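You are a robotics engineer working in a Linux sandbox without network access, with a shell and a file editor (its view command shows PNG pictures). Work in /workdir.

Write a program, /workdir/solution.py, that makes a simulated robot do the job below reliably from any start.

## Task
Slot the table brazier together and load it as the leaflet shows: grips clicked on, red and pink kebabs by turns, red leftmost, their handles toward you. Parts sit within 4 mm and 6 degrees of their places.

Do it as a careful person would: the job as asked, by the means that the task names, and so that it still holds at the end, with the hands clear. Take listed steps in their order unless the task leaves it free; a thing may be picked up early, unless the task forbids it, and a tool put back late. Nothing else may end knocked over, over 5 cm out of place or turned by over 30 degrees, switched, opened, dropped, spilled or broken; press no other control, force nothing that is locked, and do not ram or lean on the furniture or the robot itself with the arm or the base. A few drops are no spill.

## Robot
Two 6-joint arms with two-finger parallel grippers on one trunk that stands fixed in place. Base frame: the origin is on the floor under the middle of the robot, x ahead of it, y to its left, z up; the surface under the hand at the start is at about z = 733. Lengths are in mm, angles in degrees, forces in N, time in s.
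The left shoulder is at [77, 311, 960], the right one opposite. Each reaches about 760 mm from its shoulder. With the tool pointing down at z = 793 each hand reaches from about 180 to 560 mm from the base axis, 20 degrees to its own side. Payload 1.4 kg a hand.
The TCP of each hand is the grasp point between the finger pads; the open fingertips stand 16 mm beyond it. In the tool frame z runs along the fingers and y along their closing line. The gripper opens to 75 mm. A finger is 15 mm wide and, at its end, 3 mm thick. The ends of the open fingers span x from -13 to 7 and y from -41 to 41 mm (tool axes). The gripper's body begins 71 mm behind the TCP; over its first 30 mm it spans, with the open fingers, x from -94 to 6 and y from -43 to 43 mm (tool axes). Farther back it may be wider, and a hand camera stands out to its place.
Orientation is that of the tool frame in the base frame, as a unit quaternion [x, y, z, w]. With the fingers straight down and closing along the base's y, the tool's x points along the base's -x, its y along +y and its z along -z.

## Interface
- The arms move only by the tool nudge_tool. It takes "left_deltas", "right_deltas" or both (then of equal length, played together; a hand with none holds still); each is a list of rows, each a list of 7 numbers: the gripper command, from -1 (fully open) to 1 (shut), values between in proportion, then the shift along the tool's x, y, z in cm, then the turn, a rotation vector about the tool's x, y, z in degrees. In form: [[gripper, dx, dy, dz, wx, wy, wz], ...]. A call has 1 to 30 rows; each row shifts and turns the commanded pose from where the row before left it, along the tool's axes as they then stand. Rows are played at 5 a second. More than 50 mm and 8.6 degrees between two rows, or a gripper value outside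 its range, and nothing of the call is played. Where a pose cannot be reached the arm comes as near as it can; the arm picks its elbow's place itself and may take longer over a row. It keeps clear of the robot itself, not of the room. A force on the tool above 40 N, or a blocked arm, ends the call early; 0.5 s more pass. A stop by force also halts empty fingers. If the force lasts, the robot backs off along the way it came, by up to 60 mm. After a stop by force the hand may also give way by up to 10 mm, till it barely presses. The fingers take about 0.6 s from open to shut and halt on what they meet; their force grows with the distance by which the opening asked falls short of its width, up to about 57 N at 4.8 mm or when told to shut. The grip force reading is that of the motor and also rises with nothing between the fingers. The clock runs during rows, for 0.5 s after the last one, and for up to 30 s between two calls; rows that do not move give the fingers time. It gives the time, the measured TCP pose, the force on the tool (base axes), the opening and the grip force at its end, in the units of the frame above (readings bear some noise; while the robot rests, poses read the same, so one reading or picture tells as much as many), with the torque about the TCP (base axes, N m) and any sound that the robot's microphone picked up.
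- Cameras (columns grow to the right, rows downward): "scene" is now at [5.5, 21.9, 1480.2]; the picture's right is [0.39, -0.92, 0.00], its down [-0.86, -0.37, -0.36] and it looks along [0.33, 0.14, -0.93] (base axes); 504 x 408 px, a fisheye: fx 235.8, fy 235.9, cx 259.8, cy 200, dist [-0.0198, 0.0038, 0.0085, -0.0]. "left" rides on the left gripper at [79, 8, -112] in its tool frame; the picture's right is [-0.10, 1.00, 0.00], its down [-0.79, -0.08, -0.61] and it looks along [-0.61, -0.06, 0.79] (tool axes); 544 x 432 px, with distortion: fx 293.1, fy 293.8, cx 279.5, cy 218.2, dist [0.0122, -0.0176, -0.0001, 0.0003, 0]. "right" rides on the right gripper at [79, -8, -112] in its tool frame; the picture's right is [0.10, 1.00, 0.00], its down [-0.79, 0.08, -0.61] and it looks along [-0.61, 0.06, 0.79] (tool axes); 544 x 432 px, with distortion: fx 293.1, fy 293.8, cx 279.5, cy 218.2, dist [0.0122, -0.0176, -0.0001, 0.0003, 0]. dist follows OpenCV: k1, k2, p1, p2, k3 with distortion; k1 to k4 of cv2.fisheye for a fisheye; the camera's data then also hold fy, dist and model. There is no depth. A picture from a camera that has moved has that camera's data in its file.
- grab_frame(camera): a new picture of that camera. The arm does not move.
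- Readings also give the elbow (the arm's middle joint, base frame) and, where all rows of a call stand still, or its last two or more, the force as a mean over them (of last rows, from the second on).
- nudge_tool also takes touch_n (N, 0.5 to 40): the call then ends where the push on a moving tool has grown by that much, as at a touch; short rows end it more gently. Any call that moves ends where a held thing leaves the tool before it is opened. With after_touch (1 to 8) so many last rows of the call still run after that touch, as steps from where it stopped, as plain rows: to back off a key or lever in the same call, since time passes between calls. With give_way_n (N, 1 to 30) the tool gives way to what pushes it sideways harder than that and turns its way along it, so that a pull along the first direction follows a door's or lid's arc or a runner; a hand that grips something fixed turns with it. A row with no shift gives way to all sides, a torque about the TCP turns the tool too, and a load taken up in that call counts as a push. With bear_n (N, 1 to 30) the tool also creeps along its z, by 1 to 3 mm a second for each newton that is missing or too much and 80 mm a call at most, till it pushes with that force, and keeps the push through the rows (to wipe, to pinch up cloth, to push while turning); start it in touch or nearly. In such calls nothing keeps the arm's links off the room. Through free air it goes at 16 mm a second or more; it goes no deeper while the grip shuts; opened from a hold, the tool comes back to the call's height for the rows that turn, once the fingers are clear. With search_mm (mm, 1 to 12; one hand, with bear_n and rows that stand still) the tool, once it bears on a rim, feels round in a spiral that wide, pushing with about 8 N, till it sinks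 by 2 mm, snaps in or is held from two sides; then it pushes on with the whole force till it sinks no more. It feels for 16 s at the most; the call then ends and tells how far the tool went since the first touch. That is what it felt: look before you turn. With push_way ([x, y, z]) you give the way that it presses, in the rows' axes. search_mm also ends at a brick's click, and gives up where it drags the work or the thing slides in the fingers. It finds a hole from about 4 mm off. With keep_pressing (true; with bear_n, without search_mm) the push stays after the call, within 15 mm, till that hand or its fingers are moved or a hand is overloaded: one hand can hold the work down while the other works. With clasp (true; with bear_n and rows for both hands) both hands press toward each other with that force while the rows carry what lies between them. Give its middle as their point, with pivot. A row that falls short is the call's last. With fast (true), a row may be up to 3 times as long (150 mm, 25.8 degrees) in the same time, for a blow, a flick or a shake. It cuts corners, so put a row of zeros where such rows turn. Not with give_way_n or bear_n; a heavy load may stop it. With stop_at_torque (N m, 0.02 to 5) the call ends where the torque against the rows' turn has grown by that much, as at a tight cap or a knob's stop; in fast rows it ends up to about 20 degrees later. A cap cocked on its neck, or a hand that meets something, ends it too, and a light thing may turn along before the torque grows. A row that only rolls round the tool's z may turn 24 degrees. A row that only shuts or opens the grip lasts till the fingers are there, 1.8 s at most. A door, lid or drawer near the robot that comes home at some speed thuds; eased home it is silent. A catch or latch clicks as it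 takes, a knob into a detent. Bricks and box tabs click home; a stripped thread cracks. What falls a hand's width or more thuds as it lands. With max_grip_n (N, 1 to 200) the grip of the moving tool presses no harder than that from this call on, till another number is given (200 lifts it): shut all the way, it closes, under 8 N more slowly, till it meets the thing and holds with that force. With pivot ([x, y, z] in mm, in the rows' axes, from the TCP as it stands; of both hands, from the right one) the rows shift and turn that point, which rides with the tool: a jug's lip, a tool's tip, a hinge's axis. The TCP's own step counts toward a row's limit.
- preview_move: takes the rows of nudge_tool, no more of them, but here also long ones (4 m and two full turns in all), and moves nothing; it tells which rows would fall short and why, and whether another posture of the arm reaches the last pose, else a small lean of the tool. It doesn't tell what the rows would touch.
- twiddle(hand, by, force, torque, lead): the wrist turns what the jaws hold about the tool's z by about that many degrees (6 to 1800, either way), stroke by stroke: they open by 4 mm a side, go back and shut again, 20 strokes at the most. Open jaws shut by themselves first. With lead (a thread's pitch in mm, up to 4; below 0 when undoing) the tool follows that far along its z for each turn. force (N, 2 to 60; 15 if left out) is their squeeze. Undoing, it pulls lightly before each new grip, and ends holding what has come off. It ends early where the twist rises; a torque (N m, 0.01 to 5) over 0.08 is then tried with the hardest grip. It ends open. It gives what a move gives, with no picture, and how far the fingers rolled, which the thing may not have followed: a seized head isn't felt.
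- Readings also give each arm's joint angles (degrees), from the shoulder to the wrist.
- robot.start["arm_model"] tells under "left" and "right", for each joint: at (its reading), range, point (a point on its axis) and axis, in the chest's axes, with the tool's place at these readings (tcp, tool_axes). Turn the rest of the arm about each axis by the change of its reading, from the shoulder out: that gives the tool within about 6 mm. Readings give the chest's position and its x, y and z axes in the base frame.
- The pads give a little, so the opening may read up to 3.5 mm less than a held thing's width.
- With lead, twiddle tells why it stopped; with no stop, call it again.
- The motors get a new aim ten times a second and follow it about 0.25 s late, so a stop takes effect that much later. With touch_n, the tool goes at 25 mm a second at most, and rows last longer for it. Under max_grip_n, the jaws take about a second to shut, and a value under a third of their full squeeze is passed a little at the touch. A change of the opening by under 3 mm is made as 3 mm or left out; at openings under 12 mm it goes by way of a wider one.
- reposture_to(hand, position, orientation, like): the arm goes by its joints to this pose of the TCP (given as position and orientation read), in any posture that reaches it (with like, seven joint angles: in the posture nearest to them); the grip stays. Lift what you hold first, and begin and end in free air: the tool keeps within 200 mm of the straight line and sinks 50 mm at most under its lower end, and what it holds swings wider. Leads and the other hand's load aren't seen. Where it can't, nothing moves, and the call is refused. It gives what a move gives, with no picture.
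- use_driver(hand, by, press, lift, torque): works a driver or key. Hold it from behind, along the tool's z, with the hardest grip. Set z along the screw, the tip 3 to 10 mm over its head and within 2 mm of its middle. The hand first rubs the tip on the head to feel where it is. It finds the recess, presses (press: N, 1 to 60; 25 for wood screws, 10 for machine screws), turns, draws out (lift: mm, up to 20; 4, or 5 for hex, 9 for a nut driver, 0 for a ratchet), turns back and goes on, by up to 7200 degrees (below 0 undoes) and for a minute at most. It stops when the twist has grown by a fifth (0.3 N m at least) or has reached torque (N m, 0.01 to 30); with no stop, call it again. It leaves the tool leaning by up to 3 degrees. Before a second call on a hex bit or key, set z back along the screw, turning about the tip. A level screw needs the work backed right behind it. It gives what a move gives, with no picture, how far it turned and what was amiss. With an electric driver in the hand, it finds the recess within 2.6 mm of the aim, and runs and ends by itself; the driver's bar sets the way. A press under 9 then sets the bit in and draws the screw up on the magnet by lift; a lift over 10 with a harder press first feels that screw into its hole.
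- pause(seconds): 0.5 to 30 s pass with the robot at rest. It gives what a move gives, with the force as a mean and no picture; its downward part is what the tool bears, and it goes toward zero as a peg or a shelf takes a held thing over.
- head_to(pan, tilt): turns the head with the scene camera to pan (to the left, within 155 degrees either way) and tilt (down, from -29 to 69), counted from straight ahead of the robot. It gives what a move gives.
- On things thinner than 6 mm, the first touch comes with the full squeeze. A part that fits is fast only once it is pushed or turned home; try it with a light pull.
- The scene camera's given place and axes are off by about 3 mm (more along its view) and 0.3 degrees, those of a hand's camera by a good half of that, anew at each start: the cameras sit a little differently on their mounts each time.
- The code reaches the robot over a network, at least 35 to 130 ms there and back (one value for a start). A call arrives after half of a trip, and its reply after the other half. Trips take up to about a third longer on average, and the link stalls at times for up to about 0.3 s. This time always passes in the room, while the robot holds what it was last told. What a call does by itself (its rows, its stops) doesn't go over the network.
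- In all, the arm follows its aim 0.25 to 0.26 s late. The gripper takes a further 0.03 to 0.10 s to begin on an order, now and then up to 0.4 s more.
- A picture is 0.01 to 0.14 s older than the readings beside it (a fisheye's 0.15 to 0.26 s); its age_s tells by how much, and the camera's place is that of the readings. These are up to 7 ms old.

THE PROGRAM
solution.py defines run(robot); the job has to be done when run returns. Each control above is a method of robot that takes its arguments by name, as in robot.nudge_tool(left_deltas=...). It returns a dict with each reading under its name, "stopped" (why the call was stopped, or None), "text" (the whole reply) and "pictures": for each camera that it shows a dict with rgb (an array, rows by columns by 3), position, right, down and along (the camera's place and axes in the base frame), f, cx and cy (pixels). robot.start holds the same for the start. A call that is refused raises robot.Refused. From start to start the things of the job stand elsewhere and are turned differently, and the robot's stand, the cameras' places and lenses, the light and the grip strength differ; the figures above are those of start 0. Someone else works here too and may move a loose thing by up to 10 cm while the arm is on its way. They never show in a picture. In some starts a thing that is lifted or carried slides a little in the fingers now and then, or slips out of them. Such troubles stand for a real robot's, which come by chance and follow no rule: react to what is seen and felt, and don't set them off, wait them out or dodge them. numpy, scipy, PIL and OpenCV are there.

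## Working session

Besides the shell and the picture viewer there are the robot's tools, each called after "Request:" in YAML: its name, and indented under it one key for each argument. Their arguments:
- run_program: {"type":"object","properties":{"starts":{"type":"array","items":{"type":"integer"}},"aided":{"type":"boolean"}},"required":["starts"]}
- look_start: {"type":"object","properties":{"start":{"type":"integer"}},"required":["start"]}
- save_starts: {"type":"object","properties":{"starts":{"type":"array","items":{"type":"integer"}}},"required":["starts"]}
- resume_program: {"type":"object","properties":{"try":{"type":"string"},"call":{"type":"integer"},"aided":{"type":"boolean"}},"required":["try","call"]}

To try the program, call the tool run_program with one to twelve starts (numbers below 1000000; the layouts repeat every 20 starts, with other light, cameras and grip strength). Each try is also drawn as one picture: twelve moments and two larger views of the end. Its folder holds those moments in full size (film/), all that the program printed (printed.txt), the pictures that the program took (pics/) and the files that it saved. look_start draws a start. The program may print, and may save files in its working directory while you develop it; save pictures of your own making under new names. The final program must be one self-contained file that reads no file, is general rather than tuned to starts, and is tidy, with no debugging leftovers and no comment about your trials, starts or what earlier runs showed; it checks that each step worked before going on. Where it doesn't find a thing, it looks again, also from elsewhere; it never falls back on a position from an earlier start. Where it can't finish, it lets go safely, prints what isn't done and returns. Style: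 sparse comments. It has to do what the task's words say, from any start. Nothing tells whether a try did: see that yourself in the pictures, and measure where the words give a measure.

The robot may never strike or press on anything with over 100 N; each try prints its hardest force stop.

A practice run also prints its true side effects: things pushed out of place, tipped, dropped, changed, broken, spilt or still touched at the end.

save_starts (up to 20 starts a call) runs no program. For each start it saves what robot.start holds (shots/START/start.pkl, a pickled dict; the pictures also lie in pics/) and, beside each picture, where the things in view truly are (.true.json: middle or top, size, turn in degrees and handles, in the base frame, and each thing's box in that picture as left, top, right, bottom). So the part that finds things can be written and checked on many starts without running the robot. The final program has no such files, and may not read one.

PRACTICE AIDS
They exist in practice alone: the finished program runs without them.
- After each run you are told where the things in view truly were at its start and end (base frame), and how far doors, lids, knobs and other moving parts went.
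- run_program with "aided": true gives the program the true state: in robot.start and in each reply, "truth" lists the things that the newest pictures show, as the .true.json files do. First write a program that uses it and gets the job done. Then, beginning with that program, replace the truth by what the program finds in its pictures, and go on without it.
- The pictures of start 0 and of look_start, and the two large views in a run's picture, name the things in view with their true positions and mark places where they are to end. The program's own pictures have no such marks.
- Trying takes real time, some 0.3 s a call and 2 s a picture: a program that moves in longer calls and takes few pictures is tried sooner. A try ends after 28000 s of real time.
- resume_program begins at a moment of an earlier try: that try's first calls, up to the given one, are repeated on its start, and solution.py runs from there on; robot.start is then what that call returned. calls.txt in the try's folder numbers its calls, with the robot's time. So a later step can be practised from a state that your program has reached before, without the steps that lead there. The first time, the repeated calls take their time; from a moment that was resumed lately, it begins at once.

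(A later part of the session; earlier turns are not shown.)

```bash
cd /workdir; cat src/j_job.py
```

```text
from i_handling import *  # DEV


# ---------------------------------------------------------------- job

def stage(kind, spots, rise, entry, play, dip=0, hops=((0, 0),), steps=(-3,), safe=4.5, turns=(0, 180), snap=False,
          on=None):
    """One picture of the leaflet. The spots are in the frame of the base, whose x points to the robot's left.
    A part comes in from `rise` above its spot, meets its guides at `entry` and is within them `dip` lower; if it
    catches, it is tried a little aside, by each of the `hops`. It goes on down by the heights in `steps`, may be
    let go below the height `safe`, from where its weight takes it home, and is left with some `play`."""
    return SimpleNamespace(**locals())


def notches(xs):
    return [shift(x, 0, FLOOR + SIDE_RISE + NOTCH + 1) @ turn("z", -90) for x in xs]


AROUND = ((0, 0), (0, 1.5), (0, -1.5), (2, 0), (-2, 0))
ACROSS = [(0, y) for y in (0, 0.7, -0.7, 1.4, -1.4, 0, 2.1, -2.1)]
STAGES = [
    stage("end_plate", [shift(x, 0, FLOOR) @ turn("z", 90) for x in (END_X, -END_X)], 55, 20,
          (0.6, 0.5, 0.6, 1, 0.2, 0.3), 10, AROUND, safe=9),
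    stage("side_plate", [shift(0, y, FLOOR + SIDE_RISE) for y in (SIDE_Y, -SIDE_Y)], 88, 65,
          (0.7, 0.7, 0.6, 1, 0.2, 0.3), 10, AROUND, (24, 10, -3), 27),
    stage("grate", [shift(0, 0, FLOOR + LEDGE)], 100, 70, (9, 9, 0.6, 0.2, 0.2, 9), 10),
    stage("briquette", [shift(x, 0, FLOOR + LEDGE + 18.8) for x in (68, -68)], 90, 12, (9, 9, 0.7, 2, 0.5, 9),
          steps=(6,), safe=10.5),
    stage("grip", [shift(x, 0, FLOOR + TAB_TOP - 16) @ turn("z", 90) for x in (END_X, -END_X)], 50, 16,
          (1, 0.5, 1, 1, 1, 1), 5, ACROSS, safe=9.5, snap=True, on="end_plate"),
    stage("red_kebab", notches(NOTCHES[::-2]), 45, 8, (9, 1, 0.7, 3, 0.5, 0.7), steps=(-1.5,), turns=(0,)),
    stage("pink_kebab", notches(NOTCHES[-2::-2]), 45, 8, (9, 1, 0.7, 3, 0.5, 0.7), steps=(-1.5,), turns=(0,))]
PASSING, GIVE_UP = 6.0, 7
SMALL = ("briquette", "grip")
MOVABLE = SMALL + ("grate",)
TROUBLES = (Setback, ArithmeticError, LookupError, ValueError)


def by_air(kind, g):
    """Whether a thing held in this grasp goes straight to the other hand, rather than by way of the table."""
    return "plate" in kind or g.style == "ends"


def reach_cost(belief, bases):
    """How awkward the hardest seats are for each pose of the base, by grasps in which their parts can come."""
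    bases, total = bases @ turn("z", 180 * (heading(bases) < 0)), 0
    for stage, spot in ((STAGES[1], 1), (STAGES[2], 0), (STAGES[5], 0), (STAGES[6], 0)):
        choices, names, best = grasps(stage.kind), belief.named(stage.kind), 8
        plain = choices.cost == 0
        for hand, angle in itertools.product(HANDS, stage.turns):
            usable = np.full(plain.sum(), stage.kind == "side_plate" or not names)
            for name in names:
                picks = grasps_at(hand, stage.kind, belief.pose(name))[plain]
                usable |= np.isfinite(rate(belief, hand, name, belief.pose(name), picks, least=4))
            tools = (bases @ stage.spots[spot] @ turn("z", angle))[:, None] @ choices.pose[plain][usable]
            costs = awkwardness(belief, hand, tools, shift(z=stage.rise) @ tools, 4) + (hand == "right") * (spot == 1)
            best = np.minimum(best, costs.min(1, initial=8))
        total = total + best ** 3
    return np.cbrt(total)


def floor_room(belief, names, points):
    """Distance of points on the table from the footprints of the named things."""
    free = np.uint8(relief(belief, names) == 0)
    signed = cv2.distanceTransform(free, cv2.DIST_L2, 5) - cv2.distanceTransform(1 - free, cv2.DIST_L2, 5)
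    return 2 * sample(signed, cells(points))


def rim_room(belief, names, bases):
    """Room between the named things and the rim of the base, for each of its poses."""
    ring = np.array(rounded(150, 102.5, 10))
    rim = np.vstack([np.linspace(a, b, int(norm(a - b) / 14) + 1, False) for a, b in zip(ring, np.roll(ring, 1, 0))])
    return floor_room(belief, names, carry(bases, np.c_[rim, np.zeros(len(rim))])).min(1)


def plan_slide(belief, leeway):
    """Poses that slide the base past its neighbours till it lies across, with all its seats in reach.
    Parts that are easily moved may be in the way, at a price."""
    start, loose = belief.pose("base"), belief.named(*MOVABLE)
    askew = abs(wrap(heading(start) - 90, 180))
    if askew < 15.5 and reach_cost(belief, start[None])[0] < 2.8 + leeway:
        return []
    axes = span(120, 8), span(128, 8), span(110 if askew > 40 else 20 + 5 * round(askew / 5), 5)
    dx, dy, angle = grid(*axes)
    poses = shift(dx, dy) @ start @ turn("z", angle)
    room = rim_room(belief, set(belief.things) - {"base", *loose}, poses)
    crowding = np.minimum(np.exp((14 - room) / 5), 1e4)
    spacing = np.array([rim_room(belief, [name], poses) for name in loose]).reshape(-1, len(poses))
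    large = np.array([name == "grate" for name in loose])
    hindrance = crowding + (5 + 5 * large) @ ramp(spacing, 18, 8)
    index = np.arange(len(poses)).reshape([len(axis) for axis in axes])
    edges = []
    for step in list(itertools.product((-1, 0, 1), repeat=3))[14:]:
        a, b = (index[tuple(slice(max(s * k, 0), n + min(s * k, 0)) for k, n in zip(step, index.shape))].ravel()
                for s in (1, -1))
        edges.append((norm(np.array(step) * (8, 8, 12)) * (1 + (hindrance[a] + hindrance[b]) / 4), a, b))
    weight, a, b = np.concatenate(edges, 1)
    graph = coo_matrix((weight, (a.astype(int), b.astype(int))), (len(poses),) * 2)
    cost, before = dijkstra(graph, False, len(poses) // 2, return_predecessors=True)
    askew = np.abs(wrap(heading(poses) - 90, 180))
    cost += np.where(askew < 14, 60 * crowding + (120 + 200 * large) @ ramp(spacing + 12 * large[:, None], 32, 20) + 2 * askew, np.inf)
    cost += 5 * np.maximum(np.abs(poses[:, 0, 3] - 485) - 20, 0)
    goals = np.r_[np.argsort(cost)[:400], np.argsort(cost + 1e4 * (poses[:, 0, 3] > 495))[:400]]
    route = [goals[np.argmin(cost[goals] + 20 * np.maximum(reach_cost(belief, poses[goals]), 2) ** 3)]]
    while before[route[-1]] >= 0:
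        route.append(before[route[-1]])
    note("slide", poses[route[0]][:2, 3], heading(poses[route[0]]), room[route[::-1]].round(), reach_cost(belief, poses[route[:1]]))  # DEV
    return list(poses[route[-2::-1]])


def blockers(belief, route):
    """The parts that the base would brush on its route, or hem in at the end."""
    rooms = {name: rim_room(belief, [name], np.array(route)) for name in belief.named(*MOVABLE) * bool(route)}
    return [name for name, room in rooms.items() if room.min() < 8 or room[-1] < 20 * (name != "grate")]


class Job(Handler):
    """Works through the leaflet."""

    def __init__(self, robot):
        super().__init__(robot)
        self.setbacks, self.slides, self.route = 0, 0, []

    def slide_base(self, route):
        """Pinches the rim of the base and slides it along the first part of the route."""
        B, choices, route = self.belief, grasps("base"), route[:9]
        costs = np.array([[rate(B, hand, "base", T, choices) for T in [B.pose("base")] + route]
                          for hand in HANDS]).max(1) + choices.cost
        move = to_vector(inv(B.pose("base")) @ route[-1])
        push = unit(np.r_[move[:2], 130 * move[5] * DEG])
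        costs += np.abs(130 * push[2] - choices.pose[:, 0, 3] * push[1] + choices.pose[:, 1, 3] * push[0]) / 50
        if not np.isfinite(costs.min()):
            if len(route) == 1:
                raise Setback("no hold on the base")
            return self.slide_base(route[:len(route) // 2])
        k, best = np.unravel_index(costs.argmin(), costs.shape)
        hand, g = HANDS[k], choices[best]
        self.seize(hand, "base", g)
        local = inv(B.pose("base")) @ B.pose(hand)
        try:
            for T in route:
                if self.glide(hand, T @ local, 45):
                    raise Setback("the base is stuck")
            self.settle(hand, T @ local, 1.5, 5)
            note("slid", to_vector(inv(T) @ B.pose("base")), self.trim[hand])  # DEV
        finally:
            self.let_go(hand, "base")
            T = B.pose("base")
            B.put("base", "base", shift(*T[:2, 3], TABLE) @ turn("z", heading(T)), [5, 5, 0.4, 0.1, 0.1, 2.5])
        self.glide(hand, shift(z=60) @ B.pose(hand))
        self.confirm("base", hand, "scene")

    def places(self, stage):
        """The ways in which a part may sit in the first free spot of a stage."""
        facing = turn("z", 0 if heading(self.belief.pose("base")) > 0 else 180)
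        taken = {place.spot: name for name, place in self.placed.items()}
        for k, spot in enumerate(stage.spots):
            if (stage.kind, k) not in taken:
                on = taken.get((stage.on, k), "base")
                pose = (facing if on == "base" else inv(self.placed[on].pose) @ facing) @ spot
                return [SimpleNamespace(stage=stage, on=on, pose=pose @ turn("z", angle), spot=(stage.kind, k))
                        for angle in stage.turns]
        return []

    def seat_costs(self, hand, name, places, choices, least=2.5):
        B, costs = self.belief, np.full((len(places), len(choices)), np.inf)
        usable = np.isin(choices.style, ("flat", "edge"))
        held = choices[usable]
        held.pose = held.held
        for row, place in zip(costs, places * int(usable.any())):
            T = shift(z=1.5 * max(place.stage.steps[-1], 0)) @ B.pose(place.on) @ place.pose
            row[usable] = rate(B, hand, name, T, held, place.stage.rise, least)
            if len(place.stage.hops) > 1:
                # Pushed by a hand that leans much, a part locks in its guides.
                row[usable] += (tilt(T @ held.pose) / 39) ** 10
        return costs

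    def onward_costs(self, name, places):
        """For each hand and grasp: the cost of seating the thing, and of doing so or else passing it on."""
        choices, onward = grasps(KINDS[name]), {}
        direct = {hand: self.seat_costs(hand, name, places, choices).min(0) for hand in HANDS}
        for hand in HANDS:
            theirs, costs = direct[OTHER[hand]], direct[hand].copy()
            theirs = np.where(theirs <= np.sort(theirs)[5], theirs, np.inf)
            for k in np.flatnonzero((choices.style == "flat") & (costs > 2 * PASSING)):
                g = choices[k]
                taken = taking_costs(hand, g, inv(g.held), choices, theirs) if by_air(KINDS[name], g) else theirs
                costs[k] = min(costs[k], 2 * PASSING + min(taken.min(), theirs.min() + 15))
            onward[hand] = costs + choices.cost
        return direct, onward

    def pick_costs(self, hand, name, T):
        """The grasps on a thing at T, and their costs. After setbacks chance has a say, so that others get tried."""
        choices = grasps_at(hand, self.belief.things[name].kind, T)
        chance = self.rng.uniform(0, 0.7 * self.setbacks, len(choices))
        for pose in [pose for thing, pose in self.missed if thing == name]:
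            far, angle = gap(pose, choices.pose)
            chance += 2 * ((far < 10) & (angle < 12))
        chance[straddles(self.belief, self.belief.named("tray", "base"), T @ choices.pose, choices.opening)] = np.inf
        return choices, rate(self.belief, hand, name, T, choices) + choices.cost + chance

    def choose(self, names, places):
        """The hand, thing and grasp that begin the easiest way to one of the places."""
        B, options, kind = self.belief, [], places[0].stage.kind
        direct, onward = self.onward_costs(names[0], places)
        for name, hand in itertools.product(names, HANDS):
            choices, first = self.pick_costs(hand, name, B.pose(name))
            first += burden(B, name, names)
            options += [(cost + seat, True, hand, name, g) for cost, seat, g in zip(first, direct[hand], choices)]
            options += [(cost + PASSING * (1 if by_air(kind, g) else 4), not by_air(kind, g), hand, name, g)
                        for cost, g in zip(first, choices)]
        best, choice = np.inf, None
        for cost, final, hand, name, g in sorted(options, key=lambda option: option[0]):
            if not final and cost + onward[OTHER[hand]].min() < best:
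                cost += taking_costs(hand, g, inv(g.held), grasps(kind), onward[OTHER[hand]]).min()
            elif not final:
                continue
            if cost < best:
                best, choice = cost, (hand, name, g)
        if choice is None:
            raise Setback(f"no way to take a {kind} to its place")
        note("choose", choice[:2], choice[2].style, to_vector(choice[2].pose), round(best, 1))  # DEV
        return choice

    def actual_grasp(self, hand, name):
        grasp = np.array([self.grasp[hand]], GRASP).view(np.recarray)
        grasp.held[0] = inv(self.belief.relative(name, hand)[0])
        return grasp

    def free_spots(self, hand, name, worth=lambda poses: 0):
        """Poses on free parts of the table in which the hand can leave the thing, the best first."""
        B, shape, g = self.belief, self.belief.shape(name), self.actual_grasp(hand, name)[0]
        rest = np.eye(4) if g.style == "flat" else self.origin[name]
        rest = shift(*-carry(rest, [shape.middle])[0]) @ rest
        low, high = B.fence + (230, -250)
        x, y, angle = self.rng.uniform((B.front, low, 0), (560, high, 360), (20000, 3)).T
        poses = grounded(shape, shift(x, y) @ turn("z", angle) @ rest)
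        points = carry(poses, shape.skin[::len(shape.skin) // 60 + 1])
        room = floor_room(B, set(B.things) - {name}, points).min(1)
        free = (room > 12) & ((points[..., :2] > (B.front + 12, low)) & (points[..., 1:2] < high)).all((1, 2))
        for T in self.route:
            swept = inside(SHAPES["base"], carry(inv(T), points[free] * (1, 1, 0) + (TABLE + 6) * UP)).min(1)
            free[free] = swept > (28 if KINDS[name] in SMALL else 14)
        poses, room = poses[free], room[free]
        costs = awkwardness(B, hand, poses @ g.held, shift(z=60) @ poses @ g.held)
        costs += (KINDS[name] in SMALL) * np.maximum(32 - room, 0) / 5
        poses, costs = poses[np.isfinite(costs)][:1200], costs[np.isfinite(costs)][:1200]
        if not len(poses):
            return []
        costs += worth(poses) + np.abs(poses[:, 1, 3]) / 150 + self.rng.uniform(0, 1, len(costs))
        roomy = (T for T in poses[np.argsort(costs)[:250]]
                 if clearance(B, hand, T @ g.held, g.opening, (name, OTHER[hand]), {}, sink=20) > 9)
        return list(itertools.islice(roomy, 30))

    def relay(self, hand, name, places):
        """Sets the thing down where either hand can take it anew and reach its place."""
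        B, shape = self.belief, self.belief.shape(name)
        direct, onward = self.onward_costs(name, places)
        for h, (k, g) in itertools.product(HANDS, enumerate(grasps(KINDS[name]))):
            if by_air(KINDS[name], g):
                direct[h][k] = PASSING + taking_costs(h, g, inv(g.held), grasps(KINDS[name]), onward[OTHER[h]]).min()
            direct[h][k] = min(direct[h][k], 40)

        def worth(poses):
            rests, best = np.array([settled(shape, T) for T in poses]), 99
            for h in HANDS:
                choices = grasps_at(h, KINDS[name], rests[0])
                usable = np.isfinite(choices.cost)
                tools = rests[:, None] @ choices.pose[usable]
                costs = awkwardness(B, h, tools, shift(z=50) @ tools) + (choices.cost + direct[h])[usable]
                best = np.minimum(best, costs.min(1))
            return best

        spots = self.free_spots(hand, name, worth)
        costs = [min((self.pick_costs(h, name, settled(shape, T))[1] + direct[h]).min() for h in HANDS) for T in spots]
        if not np.isfinite(costs).any():
            raise Setback(f"no spot to leave {name} for another grasp")
        note("relay", to_vector(spots[np.argmin(costs)]), np.round(costs[:8], 1), min(costs))  # DEV
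        self.lower(hand, name, spots[np.argmin(costs + np.arange(len(costs)) / 20)])

    def carry_on(self, hand, name, due):
        """Seats the held thing or, if this grasp can't or its turn has not come, passes it on."""
        kind = KINDS[name]
        places = self.places(next(stage for stage in STAGES if stage.kind == kind))
        costs = self.seat_costs(hand, name, places, self.actual_grasp(hand, name), 0)[:, 0]
        note("put", name, hand, places[0].spot, costs.round(1))  # DEV
        if kind == due.kind and costs.min() > 1.5 * PASSING and by_air(kind, self.grasp[hand]):
            meeting = self.meeting(hand, name, grasps(kind), self.onward_costs(name, places)[1][OTHER[hand]])
            if meeting:
                return self.hand_over(hand, name, *meeting)
            self.setbacks += 1
        if kind == due.kind and np.isfinite(costs.min()):
            return self.put(hand, name, places[costs.argmin()])
        if "plate" in kind:
            return self.lower(hand, name, self.origin[name])
        return self.relay(hand, name, places)

    def clear_away(self, name):
        """Picks up a thing that is in the way of the base."""
        if KINDS[name] == "grip" and name not in self.inspected:
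            self.inspect(name)
        options = [(cost, hand, g) for hand in HANDS for g, cost in zip(*self.pick_costs(hand, name, self.belief.pose(name)))]
        cost, hand, g = min(options, key=lambda option: option[0])
        if not np.isfinite(cost):
            raise Setback(f"no way to move {name} aside")
        self.pick(hand, name, g)

    def at_hand(self, kind):
        """The parts of a kind that are still to be placed and whose poses are known well."""
        return [name for name in self.belief.named(kind) if name not in self.placed
                and (kind != "end_plate" or name in self.inspected)]

    def fetch(self, places):
        kind = places[0].stage.kind
        if not self.at_hand(kind):
            for name in set(self.belief.named(kind)) - set(self.placed):
                self.forget(name)
            self.search(kind)
        if not self.at_hand(kind):
            raise Setback(f"no {kind} found")
        for name in sorted(set(self.at_hand(kind)) - self.inspected) * (kind == "grip"):
            self.inspect(name)
        self.pick(*self.choose(self.at_hand(kind), places))

    def sits(self, name):
        misfit = self.misfit(name, self.placed[name]) if name in self.belief.things else np.full(6, 99)
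        return norm(misfit[:3]) < 3.2 and norm(misfit[3:]) < 5

    def reconsider(self, name):
        """Settles by pictures from two sides whether a part is off its place or only seemed to be."""
        B, place, shots = self.belief, self.placed[name], []
        B.loosen(name, [2] * 6, shift(*centre(B, name)))
        for _ in range(2):
            self.glance(carry(B.pose(name), B.shape(name).corners), shots, (230, 330))
        seated = copy.deepcopy(B)
        seated.put(name, KINDS[name], B.relative(place.on, "base")[0] @ place.pose, [0.6] * 6, "base")
        trials = [(recall(seated, shots, name) + 0.06, seated), (recall(B, shots, name), B)]
        note("reconsider", name, [round(t[0], 2) for t in trials], self.misfit(name, place))  # DEV
        adopt_best(B, trials)

    def reopen(self):
        """Counts the parts that do not sit in their places as not placed."""
        for name in list(self.placed):
            if name in self.belief.things and not self.sits(name):
                self.reconsider(name)
            if not self.sits(name):
                print(f"{name} does not sit right")
                del self.placed[name]

    def check(self):
        """Looks the finished brazier over from two sides."""
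        B, shots = self.belief, []
        for name in self.placed:
            B.loosen(name, [0.7] * 6, shift(*centre(B, name)))
        points = carry(B.pose("base"), np.c_[rounded(140, 120, 40), [100] * 16])
        for _ in range(2):
            if self.glance(points, shots, (300, 400)):
                for name in B.named("grip", "red_kebab", "pink_kebab"):
                    found = track(B, self.view, name, self.slack(name))
                    note("check", name, round(found.seen), round(found.quality, 2), self.misfit(name, self.placed[name]))  # DEV
                    if found.seen > 15 and found.quality < 0.4:
                        raise Lost(name)
        self.reopen()

    def step(self):
        """Makes the next move. Returns whether the job is done."""
        B = self.belief
        if "base" not in B.things or not self.calibrated:
            self.search(*COUNTS)
            return False
        self.reopen()
        holding = [(hand, name) for hand in HANDS for name in B.held(hand)]
        if not holding:
            self.route = [] if self.placed else plan_slide(B, 1.0 * self.slides)
        due = next(filter(self.places, STAGES), None)
        if holding:
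            self.carry_on(*holding[0], due)
        elif blockers(B, self.route):
            self.clear_away(blockers(B, self.route)[0])
        elif self.route:
            self.slides += 1
            self.slide_base(self.route)
        elif due:
            self.fetch(self.places(due))
        else:
            self.check()
            return not any(map(self.places, STAGES))
        return False

    def back_off(self):
        """Ends all pressing, notes what has slipped away and lifts low hands clear."""
        B = self.belief
        for hand in HANDS:
            if B.pressing[hand]:
                self.bear(hand, 0.0)
            for name in [name for name in B.held(hand) if B.opening[hand] < max(1, self.grasp[hand].width - 8)]:
                print(f"{name} has slipped out of the fingers")
                self.fallen[name] = B.pose(name)
                self.forget(name)
                self.relax(hand)
            if not B.held(hand) and not self.asked[hand]:
                self.jaws(hand, B.opening[hand] + 16)
            if B.pose(hand)[2, 3] < TALLEST or clearance(B, hand, B.pose(hand), ignore=[OTHER[hand]]) < 10:
                rising = shift(z=[50, 35, 20, 0]) @ B.pose(hand)
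                self.glide(hand, rising[np.argmax(B.solve(hand, rising)[1] > 0)], 50)

    def recover(self, setback):
        """Looks at everything anew, and more closely at a thing that fell or was lost from sight."""
        B, name, shots = self.belief, getattr(setback, "name", None), []
        self.back_off()
        strays = sorted(set(self.fallen) - set(B.things))
        self.search()
        for stray in strays:
            self.find_fallen(stray)
        if name not in B.things:
            return
        if KINDS[name] == "grip":
            self.inspected.discard(name)
        parent = B.things[name].parent
        if parent in HANDS:
            B.loosen(name, [8, 1, 8, 3, 20, 3], B.pose(parent))
            return self.confirm(name, "scene", parent)
        for _ in range(2):
            if self.glance(carry(B.pose(name), B.shape(name).corners), shots, (250, 350)):
                found = track(B, self.view, name, ([10, 10, 6, 6, 6, 8], shift(*centre(B, name))))
                if shows(found) and found.quality > 0.65:
                    return
        if name != "base":
            self.fallen[name] = B.pose(name)
            self.forget(name)
            self.find_fallen(name)
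        elif not self.placed:
            self.forget(name)

    def retire(self):
        """Sets down whatever is still held and takes the hands away."""
        B = self.belief
        for hand in HANDS:
            with contextlib.suppress(*TROUBLES):
                self.back_off()
            for name in B.held(hand):
                spots = self.free_spots(hand, name)[:3]
                spots.insert(0 if "plate" in name else 3, self.origin[name])
                for T in spots:
                    with contextlib.suppress(*TROUBLES):
                        if B.held(hand):
                            self.lower(hand, name, T)
            with contextlib.suppress(*TROUBLES):
                self.park(hand)

    def work(self):
        setback, furthest = None, 0
        for _ in range(150):
            try:
                if setback:
                    self.recover(setback)
                setback = None
                if self.step():
                    break
            except TROUBLES as trouble:
                note(__import__("traceback").format_exc())  # DEV
                print(f"setback: {trouble}")
                setback, self.setbacks = trouble, self.setbacks + 1
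                if self.setbacks > GIVE_UP:
                    break
            if len(self.placed) > furthest:
                furthest, self.setbacks = len(self.placed), 0
        self.retire()
        left = [name for name, kind in KINDS.items() if name not in self.placed and any(s.kind == kind for s in STAGES)]
        print("not done: " + ", ".join(left) if left else "the brazier is assembled and loaded")


def run(robot):
    Job(robot).work()
```

```bash
cd /workdir; cat src/i_handling.py
```

```text
from h_grasps import *  # DEV


# ---------------------------------------------------------------- handling

def shows(found):
    return found.ok and found.seen > 5


class Handler(Finder):
    """Picks things up, passes them from hand to hand and puts them down."""

    def __init__(self, robot):
        super().__init__(robot)
        self.grasp, self.placed, self.missed = {}, {}, []

    def slack(self, name):
        hand = self.belief.things[name].parent
        if hand not in HANDS:
            return super().slack(name)
        rock = 0.3 if self.grasp[hand].style == "flat" and "plate" in name else 1.5
        return [4, 0.5, 4, rock, 8, rock], self.belief.pose(hand)

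    def confirm(self, name, *cameras):
        """Makes sure by the first camera that shows it well that the thing is where it is believed to be."""
        if not any(shows(self.observe(camera, [name])[name]) for camera in cameras):
            raise Lost(name)

    def close_on(self, hand, name, g):
        B = self.belief
        width = self.jaws(hand, 0, g.force)
        note("closed", width, to_vector(B.relative(name, hand, g.pose)[0]))  # DEV
        if not max(g.width - 6, 1) < width < g.width + (13 if g.style == "skew" else 4):
            self.jaws(hand, g.opening, g.force)
            return False
        B.attach(name, hand)
        self.grasp[hand] = g
        if g.style == "skew":
            B.put(name, KINDS[name], inv(g.held), [0.01] * 6, hand)
            B.loosen(name, [3, 0.5, 2.5, 3, 4, 1], B.pose(hand))
        else:
            B.loosen(name, [0.7, 4, 0.7, 4, 1, 4], B.pose(hand))
            B.constrain(name, hand, np.eye(4), [99, 0.3, 99, 3 if g.style == "edge" else 0.4, 99, 0.6], g.pose)
        return True

    def let_go(self, hand, name, parent=None):
        self.belief.attach(name, parent)
        self.relax(hand)
        self.jaws(hand, self.grasp[hand].opening, self.grasp[hand].force)

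    def seize(self, hand, name, g):
        """Looks at the thing from above, goes down and shuts the fingers on it."""
        B = self.belief

        def over(height, depth=-g.run):
            return shift(z=height) @ B.pose(name) @ g.pose @ shift(z=depth)

        high = max(headroom(B, name, B.pose(name), over(0)), 20)
        self.park(OTHER[hand])
        self.jaws(hand, g.opening)
        for _ in range(3):
            self.go(hand, over(high))
            self.confirm(name, hand)
            if gap(B.pose(hand), over(high))[0] < 8:
                break
        self.settle(hand, over(high), 2)
        self.glide(hand, over(0), 70)
        if gap(B.pose(hand), over(0))[0] < 7:
            self.settle(hand, over(0), 1.5)
            self.glide(hand, over(0, g.push), 40, contact=True)
        note("at grasp", self.lag(hand))  # DEV
        if gap(B.pose(hand), over(0, 0))[0] > 6 + g.push or not self.close_on(hand, name, g):
            self.missed.append((name, g.pose))
            self.glide(hand, over(max((B.pose(hand) - over(0))[2, 3], 0)))
            self.glide(hand, over(high))
            raise Setback(f"missed {name}")

    def pick(self, hand, name, g):
        B = self.belief
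        self.seize(hand, name, g)
        T, self.origin[name] = B.pose(hand), B.pose(name)
        self.fallen.pop(name, None)
        if self.glide(hand, shift(z=max(headroom(B, name, B.pose(name), T), g.lift)) @ T, 50):
            raise Setback(f"{name} did not come along")
        self.confirm(name, hand, "scene")
        note("in hand", B.opening[hand], to_vector(B.relative(name, hand, g.held)[0]))  # DEV

    def meeting(self, giver, name, choices, costs):
        """A pose in the air at which the other hand can take the thing, and its grasp there; or None."""
        B, taker = self.belief, OTHER[giver]
        local = B.relative(name, giver)[0]
        costs = taking_costs(giver, self.grasp[giver], local, choices, costs)
        usable = [k for k in np.argsort(costs)[:24] if np.isfinite(costs[k])]
        joints = self.rng.uniform((-70, 0, 0, -20, -70, -110), (10, 0, 0, 100, 70, 110), (1500, 6))
        tools = forward(giver, joints * (SIDE[giver], 1, 1, 1, 1, 1))
        tools[:, :3, 3] = self.rng.uniform((320, -90, 920), (470, 130, 1030), (len(tools), 3))
        spare = B.solve(giver, tools @ shift(z=-40))[1]
        spare = np.minimum(spare, B.solve(giver, tools)[1])
        tools, spare = tools[spare > 8], spare[spare > 8]
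        taking = tools[:, None] @ local @ choices.pose[usable]
        spare = np.minimum(spare[:, None], np.minimum(B.solve(taker, taking)[1], B.solve(taker, taking @ shift(z=-55))[1]))
        cost = np.where(spare > 8, 40 / spare, np.inf) + costs[usable]
        cost += 1.5 * (tools[:, None, 2, 2] + taking[..., 2, 2])
        before = dict(B.joints)
        try:
            for i, k in zip(*np.unravel_index(np.argsort(cost, None)[:80], cost.shape)):
                g = choices[usable[k]]
                B.joints[giver] = B.solve(giver, tools[i])[0]
                both = np.array([taking[i, k], taking[i, k] @ shift(z=-55)])
                if (np.isfinite(cost[i, k]) and clearance(B, giver, tools[i], ignore=[taker]) > 25
                        and clearance(B, taker, both, g.opening, [name, giver]).min() > 25
                        and clearance(B, taker, both, g.opening, [name]).min() > 6):
                    return tools[i], g
        finally:
            B.joints.update(before)
        return None

    def hand_over(self, giver, name, T, g):
        B, taker = self.belief, OTHER[giver]

        def before(distance):
            return B.pose(name) @ g.pose @ shift(z=-distance)

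        self.park(taker)
        self.go(giver, T)
        self.confirm(name, giver, "scene")
        self.jaws(taker, g.opening)
        self.go(taker, before(55))
        self.confirm(name, taker, giver)
        self.glide(taker, before(42), 60, within=2)
        self.observe(taker, [name])
        self.settle(taker, before(42), 2)
        self.glide(taker, before(0), 50, contact=True)
        note("taking", self.lag(taker))  # DEV
        if not self.close_on(taker, name, g):
            self.glide(taker, B.pose(taker) @ shift(z=-55))
            raise Setback(f"missed {name}")
        self.follow(taker, [B.joints[taker]], contact=True)
        self.relax(giver)
        self.jaws(giver, self.grasp[giver].opening)
        self.glide(giver, B.pose(giver) @ shift(z=-40))
        self.park(giver)
        self.confirm(name, taker, "scene")

    def press(self, hand):
        """Pushes straight down, harder and harder, till a snap has been heard."""
        for force in (6, 12, 18, 24, 29, 33):
            if "snap" in self.heard or self.bear(hand, force):
                break
        if self.belief.pressing[hand]:
            self.bear(hand, 0.0)
        return "snap" in self.heard

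    def bear(self, hand, force):
        self.belief.pressing[hand] = force
        note("press", force, to_vector(self.belief.pose(hand)), self.lag(hand), self.reply[hand + "_wrist_force"])  # DEV
        return self.follow(hand, [self.aim[hand]], contact=True)

    def lower(self, hand, name, T):
        """Sets the held thing down at T, outside the brazier."""
        B = self.belief

        def over(height):
            return shift(z=height) @ T @ inv(B.relative(name, hand)[0])

        self.park(OTHER[hand])
        self.go(hand, over(50))
        self.observe(hand, [name])
        self.glide(hand, over(10), 60, within=2)
        self.glide(hand, over(-1), 40, contact=True)
        if (B.pose(name) - T)[2, 3] > 4:
            raise Setback(f"{name} does not reach the table")
        self.let_go(hand, name)
        enter(B, name, B.things[name].kind, settled(B.shape(name), T), 3)
        self.glide(hand, shift(z=60) @ B.pose(hand))
        self.confirm(name, hand, "scene")

    def misfit(self, name, place):
        return to_vector(inv(place.pose) @ self.belief.relative(name, place.on)[0])

    def compare(self, name, other, cameras):
        """Measures where the held thing is against another, in pictures from several sides."""
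        views, fits = [], []
        for camera in cameras:
            fits.append(self.observe(camera, [name, other])[name])
            for view in views * fits[-1].moved:
                fit(self.belief, view, [name])
            views.append(self.view)
        if not any(map(shows, fits)):
            raise Lost(name)

    def put(self, hand, name, place):
        """Lowers the held thing into its place and lets go."""
        B, helper, stage = self.belief, OTHER[hand], place.stage
        focus, cameras = [name, place.on], [hand]

        def over(height, aside=(0, 0)):
            return shift(z=height) @ B.pose(place.on) @ place.pose @ shift(*aside) @ inv(B.relative(name, hand)[0])

        def dips(aside):
            self.glide(hand, over(stage.entry + 4, aside), 40, within=0.6)
            self.glide(hand, over(stage.entry - stage.dip, aside), 25, contact=True)
            note("dip", aside, self.misfit(name, place), self.lag(hand))  # DEV
            return self.misfit(name, place)[2] < stage.entry - 0.6 * stage.dip

        self.park(helper)
        self.go(hand, over(stage.rise))
        if place.on != "base":
            B.loosen(place.on, [0.2, 0.2, 0.2, 0.7, 0.1, 0.1])
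        support = self.observe(hand, focus)[place.on]
        if support.seen > 8 and not support.ok:
            self.confirm("base", "scene")
        self.settle(hand, over(stage.rise), 3)
        B.loosen(name, [1, 0.2, 1, 0.2, 1, 0.2], B.pose(hand))
        mouth = carry(B.pose(place.on) @ place.pose, [(0, 0, stage.entry)])
        if self.aim_camera(helper, mouth, focus, B.relative(name, place.on)[1], (190, 320), 45):
            cameras.append(helper)
        for _ in range(3):
            self.glide(hand, over(stage.entry + 8), 60, within=2)
            note("blind", self.misfit(name, place))  # DEV
            self.compare(name, place.on, cameras)
            note("mouth", self.misfit(name, place), B.spread(name, place.on))  # DEV
            self.heard = ""
            if not stage.dip:
                self.settle(hand, over(stage.entry + 8))
            elif not any(map(dips, stage.hops)):
                continue
            if place.on != "base":
                # The support rocks in its sockets; the part takes it along to where it stands upright.
                B.put(place.on, KINDS[place.on], self.placed[place.on].pose, [0.5] * 6, "base")
            if stage.play[1] > 2:
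                self.glide(hand, over(stage.steps[0] + 9), 50, within=1)
            for height in stage.steps:
                self.glide(hand, over(height), 40, contact=True)
                short = self.misfit(name, place)[2]
                if short > height + 7:
                    break
            note("down", self.misfit(name, place), self.lag(hand))  # DEV
            if "snap" in self.heard or short < stage.safe and (not stage.snap or self.press(hand)):
                break
        else:
            self.glide(hand, over(stage.rise))
            raise Setback(f"{name} does not go in")
        self.let_go(hand, name, "base")
        self.placed[name] = place
        B.loosen(name, [1, 1, 2 + max(short, 0), 2, 2, 1])
        B.constrain(name, place.on, place.pose, stage.play)
        rise = max(headroom(B, name, B.pose(name), B.pose(hand)) + 10, stage.rise / 2)
        self.glide(hand, shift(z=rise) @ B.pose(hand), 70)
        self.confirm(name, *cameras[::-1], "scene")
        note("placed", self.misfit(name, place))  # DEV
```

```bash
cd /workdir; cat src/g_looking.py
```

```text
from f_motion import *  # DEV
def note(*words): pass  # DEV


# ---------------------------------------------------------------- looking

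LANDMARKS = ("base", "grate", "briquette", "end_plate", "side_plate", "grip", "tray", "red_kebab", "pink_kebab")


def centre(belief, name):
    return carry(belief.pose(name), [belief.shape(name).middle])[0]


def viewpoints(belief, hand, targets, distances, rng, count=500):
    """Random tool poses from which the hand's camera sees one of the points past the fingers."""
    targets = np.atleast_2d(targets)
    targets = targets[rng.integers(len(targets), size=count)]
    way = targets - shoulder(hand)
    joints = np.zeros((count, 6))
    joints[:, 0] = np.arctan2(way[:, 1], way[:, 0]) / DEG
    joints[:, 3:] = rng.uniform((25, -45, -105), (105, 45, 105), (count, 3))
    tools = forward(hand, joints)
    rays = unit(np.c_[rng.uniform(-0.38, -0.1, count), rng.uniform(-0.2, 0.2, count), np.ones(count)])
    seen = CAMERA_PLACE[hand] + rays * rng.uniform(*distances, (count, 1))
    tools[:, :3, 3] = targets - np.einsum("nij,nj->ni", tools[:, :3, :3], seen)
    joints, spare = belief.solve(hand, tools)
    return joints[spare > 6]


def doubt_after(belief, view, names, H, root):
    """Log volume of the uncertainty of H x that a picture of these things would leave."""
    information = np.eye(root.shape[1])
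    E = visible_edges(belief, view, names)
    if E is not None:
        J = np.einsum("nk,nkr->nr", E.across, linearise(belief, view, E, root)[1])
        information += (J.T * E.count * np.where(norm(E.contrast) > 0, 0.5, 0.15) / E.sigma ** 2) @ J
    A = H @ root
    return np.linalg.slogdet(A @ np.linalg.solve(information, A.T) + 0.04 * np.eye(len(H)))[1] / 2


class Watcher(Rig):
    """Keeps the belief true to the pictures."""

    def __init__(self, robot):
        super().__init__(robot)
        self.rng = np.random.default_rng(0)

    def slack(self, name):
        """How a thing may have moved unnoticed, and about which pose."""
        seated = self.belief.things[name].parent
        return ([2, 2, 3, 2, 2, 2] if seated else [6, 6, 0.3, 0.3, 0.3, 4]), shift(*centre(self.belief, name))

    def observe(self, camera, focus=(), extra=3):
        """Takes a picture and fits the things in focus and a few others. Returns the fits by name."""
        self.view = self.picture(camera)
        B, view = self.belief, self.view
        if camera in HANDS and not B.held(camera) and B.spread(view.key, camera)[1] > 0.12:
            fit(B, view, [camera])
        names = B.named(*LANDMARKS)
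        E = visible_edges(B, view, names)
        weight = np.zeros(len(names)) if E is None else np.bincount(
            E.owner, E.count * np.where(norm(E.contrast) > 0, 1, 0.3), len(names))
        others = [names[k] for k in np.argsort(-weight) if weight[k] > 6 and names[k] not in focus]
        anchors = [name for name in others if B.things[name].parent not in HANDS]
        if anchors and B.spread(view.key, anchors[0])[3:].max() > 1.0:
            fit(B, view, anchors[:6])
        fits = {name: track(B, view, name) for name in others[:extra]}
        fits.update({name: track(B, view, name, self.slack(name)) for name in focus})
        return fits

    def aim_camera(self, hand, targets, names, H, distances=(230, 330), margin=35.0, tries=14):
        """Takes the hand to where a picture of the named things tells most about H x."""
        B = self.belief
        joints = viewpoints(B, hand, targets, distances, self.rng)[:90]
        if len(joints):
            joints = joints[clearance(B, hand, B.true_tool(hand, joints), reach=margin + 5) >= margin][:tries]
        variance, axes = np.linalg.eigh(B.P)
        root, here, costs = axes * np.sqrt(np.maximum(variance, 0)), B.joints[hand], []
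        for candidate in joints:
            B.joints[hand] = candidate
            costs.append(doubt_after(B, self.lens[hand], names, H, root) + 0.25 * effort(hand, here, candidate))
        B.joints[hand] = here
        for k in np.argsort(costs)[:3]:
            if plan_path(B, hand, joints[k], 0.75 * margin) is not None:
                self.travel(hand, joints[k], 0.75 * margin)
                return True
        return False

    def calibrate(self, hand, views=6):
        """Learns how the arm's readings err, from views of the things on its side of the table."""
        B = self.belief
        names = B.named(*LANDMARKS)
        targets = [centre(B, n) for n in names if (centre(B, n)[1] - 30) * SIDE[hand] > -120]
        H = np.vstack([np.eye(len(B.x))[B.blocks[hand, part]] / np.c_[ARM_ERRORS[part]] * 6
                       for part in ("zero", "sag", "stand")])
        for k in range(views):
            wary = B.spread(hand)[3:].max() > 1.0
            if self.aim_camera(hand, targets, names, H, (330, 400) if wary else (230, 340), 80 if wary else 45):
                self.observe(hand, extra=6)
        self.park(hand)


COUNTS = dict(leaflet=1, tray=1, base=1, grate=1, rack=1, side_plate=2, red_kebab=3, pink_kebab=3, briquette=2, grip=2,
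              end_plate=2)
KINDS = {kind + (str(k + 1) if count > 1 else ""): kind for kind, count in COUNTS.items() for k in range(count)}
TALLEST = TABLE + 132


class Finder(Watcher):
    """Finds the things that the belief lacks."""

    def __init__(self, robot):
        super().__init__(robot)
        self.calibrated, self.inspected, self.origin, self.fallen = set(), set(), {}, {}

    def missing(self, *kinds):
        return [name for name, kind in KINDS.items() if kind in kinds and name not in self.belief.things]

    def forget(self, name):
        self.belief.things.pop(name, None)
        self.inspected.discard(name)

    def overview(self, pan):
        self.take(self.robot.head_to(pan=pan, tilt=58))
        B = self.belief
        self.view = self.picture("scene")
        for name in B.named("base", "tray"):
            track(B, self.view, name, ([45, 45, 0.3, 0.2, 0.2, 10], shift(*centre(B, name))))
        shot, spots = Snapshot(B, self.view), table_spots(150, TABLE)
        if not B.things:
            B.front = np.percentile(spots[shot.lookup(shot.like, spots, channel=WOOD) > 0.6, 0], 1) - 8
        for name in B.named("grate", "briquette", "grip", "red_kebab", "pink_kebab", "end_plate"):
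            if B.things[name].parent is None and is_gone(B, shot, name):
                self.forget(name)
        note("fills", *FILLS); FILLS.clear()  # DEV
        return shot

    def glance(self, points, shots, distances, steep=0.8):
        """Adds a picture of the points by a free hand, from a side that the earlier ones were not taken from."""
        B, options, target = self.belief, [], points.mean(0)
        seen = unit(np.array([B.mounts["scene"][:3, 3]] + [shot.pose[:3, 3] for shot in shots]) - target)
        for hand in [hand for hand in HANDS if not B.held(hand) and target[1] * SIDE[hand] > -150]:
            lens, joints = self.lens[hand], viewpoints(B, hand, target, distances, self.rng, 800)[:200]
            if len(joints):
                tools = B.true_tool(hand, joints)
                cameras = tools @ B.mounts[hand]
                uv = lens.project(carry(inv(cameras), points))
                shown = (lens.inside(uv, 15) > sample(silhouette(B, lens, B.pose(lens.key), [hand], 8), uv)).mean(1)
                ways = unit(cameras[:, :3, 3] - target)
                novelty = np.minimum(np.arccos((ways @ seen.T).max(1)) / DEG, 25)
                costs = 2 * effort(hand, B.joints[hand], joints) - novelty - 80 * shown - target[1] * SIDE[hand] / 10
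                costs += 12 * np.maximum(steep - ways[:, 2], 0) / (1 - steep)
                clear = clearance(B, hand, tools, ignore=[OTHER[hand]]) > 30
                options += [(cost, hand, j) for cost, j in zip(costs[clear], joints[clear])]
        for _, hand, joints in sorted(options, key=lambda option: option[0])[:5]:
            if not B.held(OTHER[hand]):
                self.park(OTHER[hand])
            if plan_path(B, hand, joints) is not None:
                self.travel(hand, joints)
                self.observe(hand, extra=4)
                shots.append(Snapshot(B, self.view))
                return True
        return False

    def spot_all(self, shot):
        for name, kind in KINDS.items():
            if name not in self.belief.things and kind != "end_plate":
                spot(self.belief, shot, name, "racked_sides" if kind == "rack" else kind, self.rng)

    def find_end_plates(self, overview):
        """These may stand, lie or lean, also on one another; it takes several views to tell."""
        B, names, shots = self.belief, self.missing("end_plate"), []
        spots = table_spots(B.front + 20, TABLE + 40)
        dark = overview.lookup(cv2.erode(overview.evidence(B), square(3)), spots, channel=DARK) > 0.5
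        if dark.sum() < 15:
            dark = norm(spots - centre(B, "rack") - (130, 0, 0)) < 120
        for views in (4, 3):
            for name in names:
                self.forget(name)
            for _ in range(views):
                self.glance(self.rng.choice(spots[dark], 60), shots, (300, 420))
            agreement = place_end_plates(B, shots or [overview], names, self.rng)
            note("end plates", agreement); TRIALS.clear()  # DEV
            if min(agreement.values()) > 0.42:
                break
        self.inspected |= {name for name in names if agreement[name] > 0.33}

    def inspect(self, name):
        """Settles from near whether a grip stands or lies, and which side its pocket is on."""
        B, shots = self.belief, []
        for _ in range(3):
            if not self.glance(carry(B.pose(name), B.shape(name).corners), shots, (190, 250)):
                break
            if len(shots) > 1 and settle_grip(B, shots, name):
                note("pocket", name, GRIPS)  # DEV
                return self.inspected.add(name)
            note("unsure", name, GRIPS)  # DEV
        raise Lost(name)

    @contextlib.contextmanager
    def keeping_high(self):
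        """Parks the hands, and from then on keeps them above whatever may stand on the table unseen."""
        B = self.belief
        try:
            B.floor = TABLE if B.things else TALLEST
            for hand in HANDS:
                self.park(hand)
            B.floor = TALLEST
            yield
        finally:
            B.floor = TABLE

    def find_fallen(self, name):
        """Looks from above around where a thing was last, and where the head's camera has since taken it to be.
        It may have landed on anything, in any pose."""
        B, kind = self.belief, KINDS[name]
        guesses = [self.fallen[name]] + [B.pose(name)] if name in B.things else [self.fallen[name]]
        last, guess = (carry(T, [SHAPES[kind].middle])[0] for T in (guesses[0], guesses[-1]))
        likely = guesses[1:] + [T for T in [self.origin.get(name)] if T is not None and norm((T - guesses[0])[:2, 3]) < 60]
        shots = []
        with self.keeping_high():
            self.shut_free_hands()
            for near, views in ((guess if norm(guess - last) < 400 else last, 3), (last, 2)):
                self.forget(name)
                for _ in range(views):
                    points = np.c_[circle(SHAPES[kind].radius / 2 + 60, 12, *near[:2]), [TABLE + 40] * 12]
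                    self.glance(points, shots, (280, 380), 0.93)
                agreement = place_leaning(B, shots, name, kind, self.rng, near, likely) if shots else 0
                note("fallen", name, near, len(shots), *[f"{to_vector(T).round()} {a:.2f}" for T, a in TRIALS]); TRIALS.clear()  # DEV
                if agreement > 0.66 - 0.03 * len(shots):
                    return self.inspected.update([name] * (kind == "end_plate"))
        self.forget(name)

    def search(self, *kinds):
        """Looks over the table by the head's camera, and for missing things of these kinds also by the hands'."""
        B, plain = self.belief, set(kinds) - {"end_plate"}
        with self.keeping_high():
            for pan in (0, 25, -25):
                if pan == 0 or self.missing(*plain):
                    shots = [self.overview(pan)]
                    self.spot_all(shots[0])
            if "tray" in B.things and "rack" in B.things:
                B.fence = np.array([min(B.pose("tray")[1, 3] - 380, -600), B.pose("rack")[1, 3] + 450])
            for hand in sorted(set(HANDS) - self.calibrated, reverse=True):
                self.calibrate(hand)
                self.calibrated.add(hand)
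            if self.missing(*kinds):
                self.shut_free_hands()
            for y, x in zip(*grid((330, 0, -330), (320, 600))):
                if self.missing(*plain) and self.glance(np.c_[circle(120, 12, x, y), [TABLE] * 12], shots, (360, 440)):
                    self.spot_all(shots.pop())
            if self.missing(*set(kinds) - plain):
                self.find_end_plates(shots[0])

    def shut_free_hands(self):
        for hand in HANDS:
            if not self.belief.held(hand):
                self.jaws(hand, 4)
```

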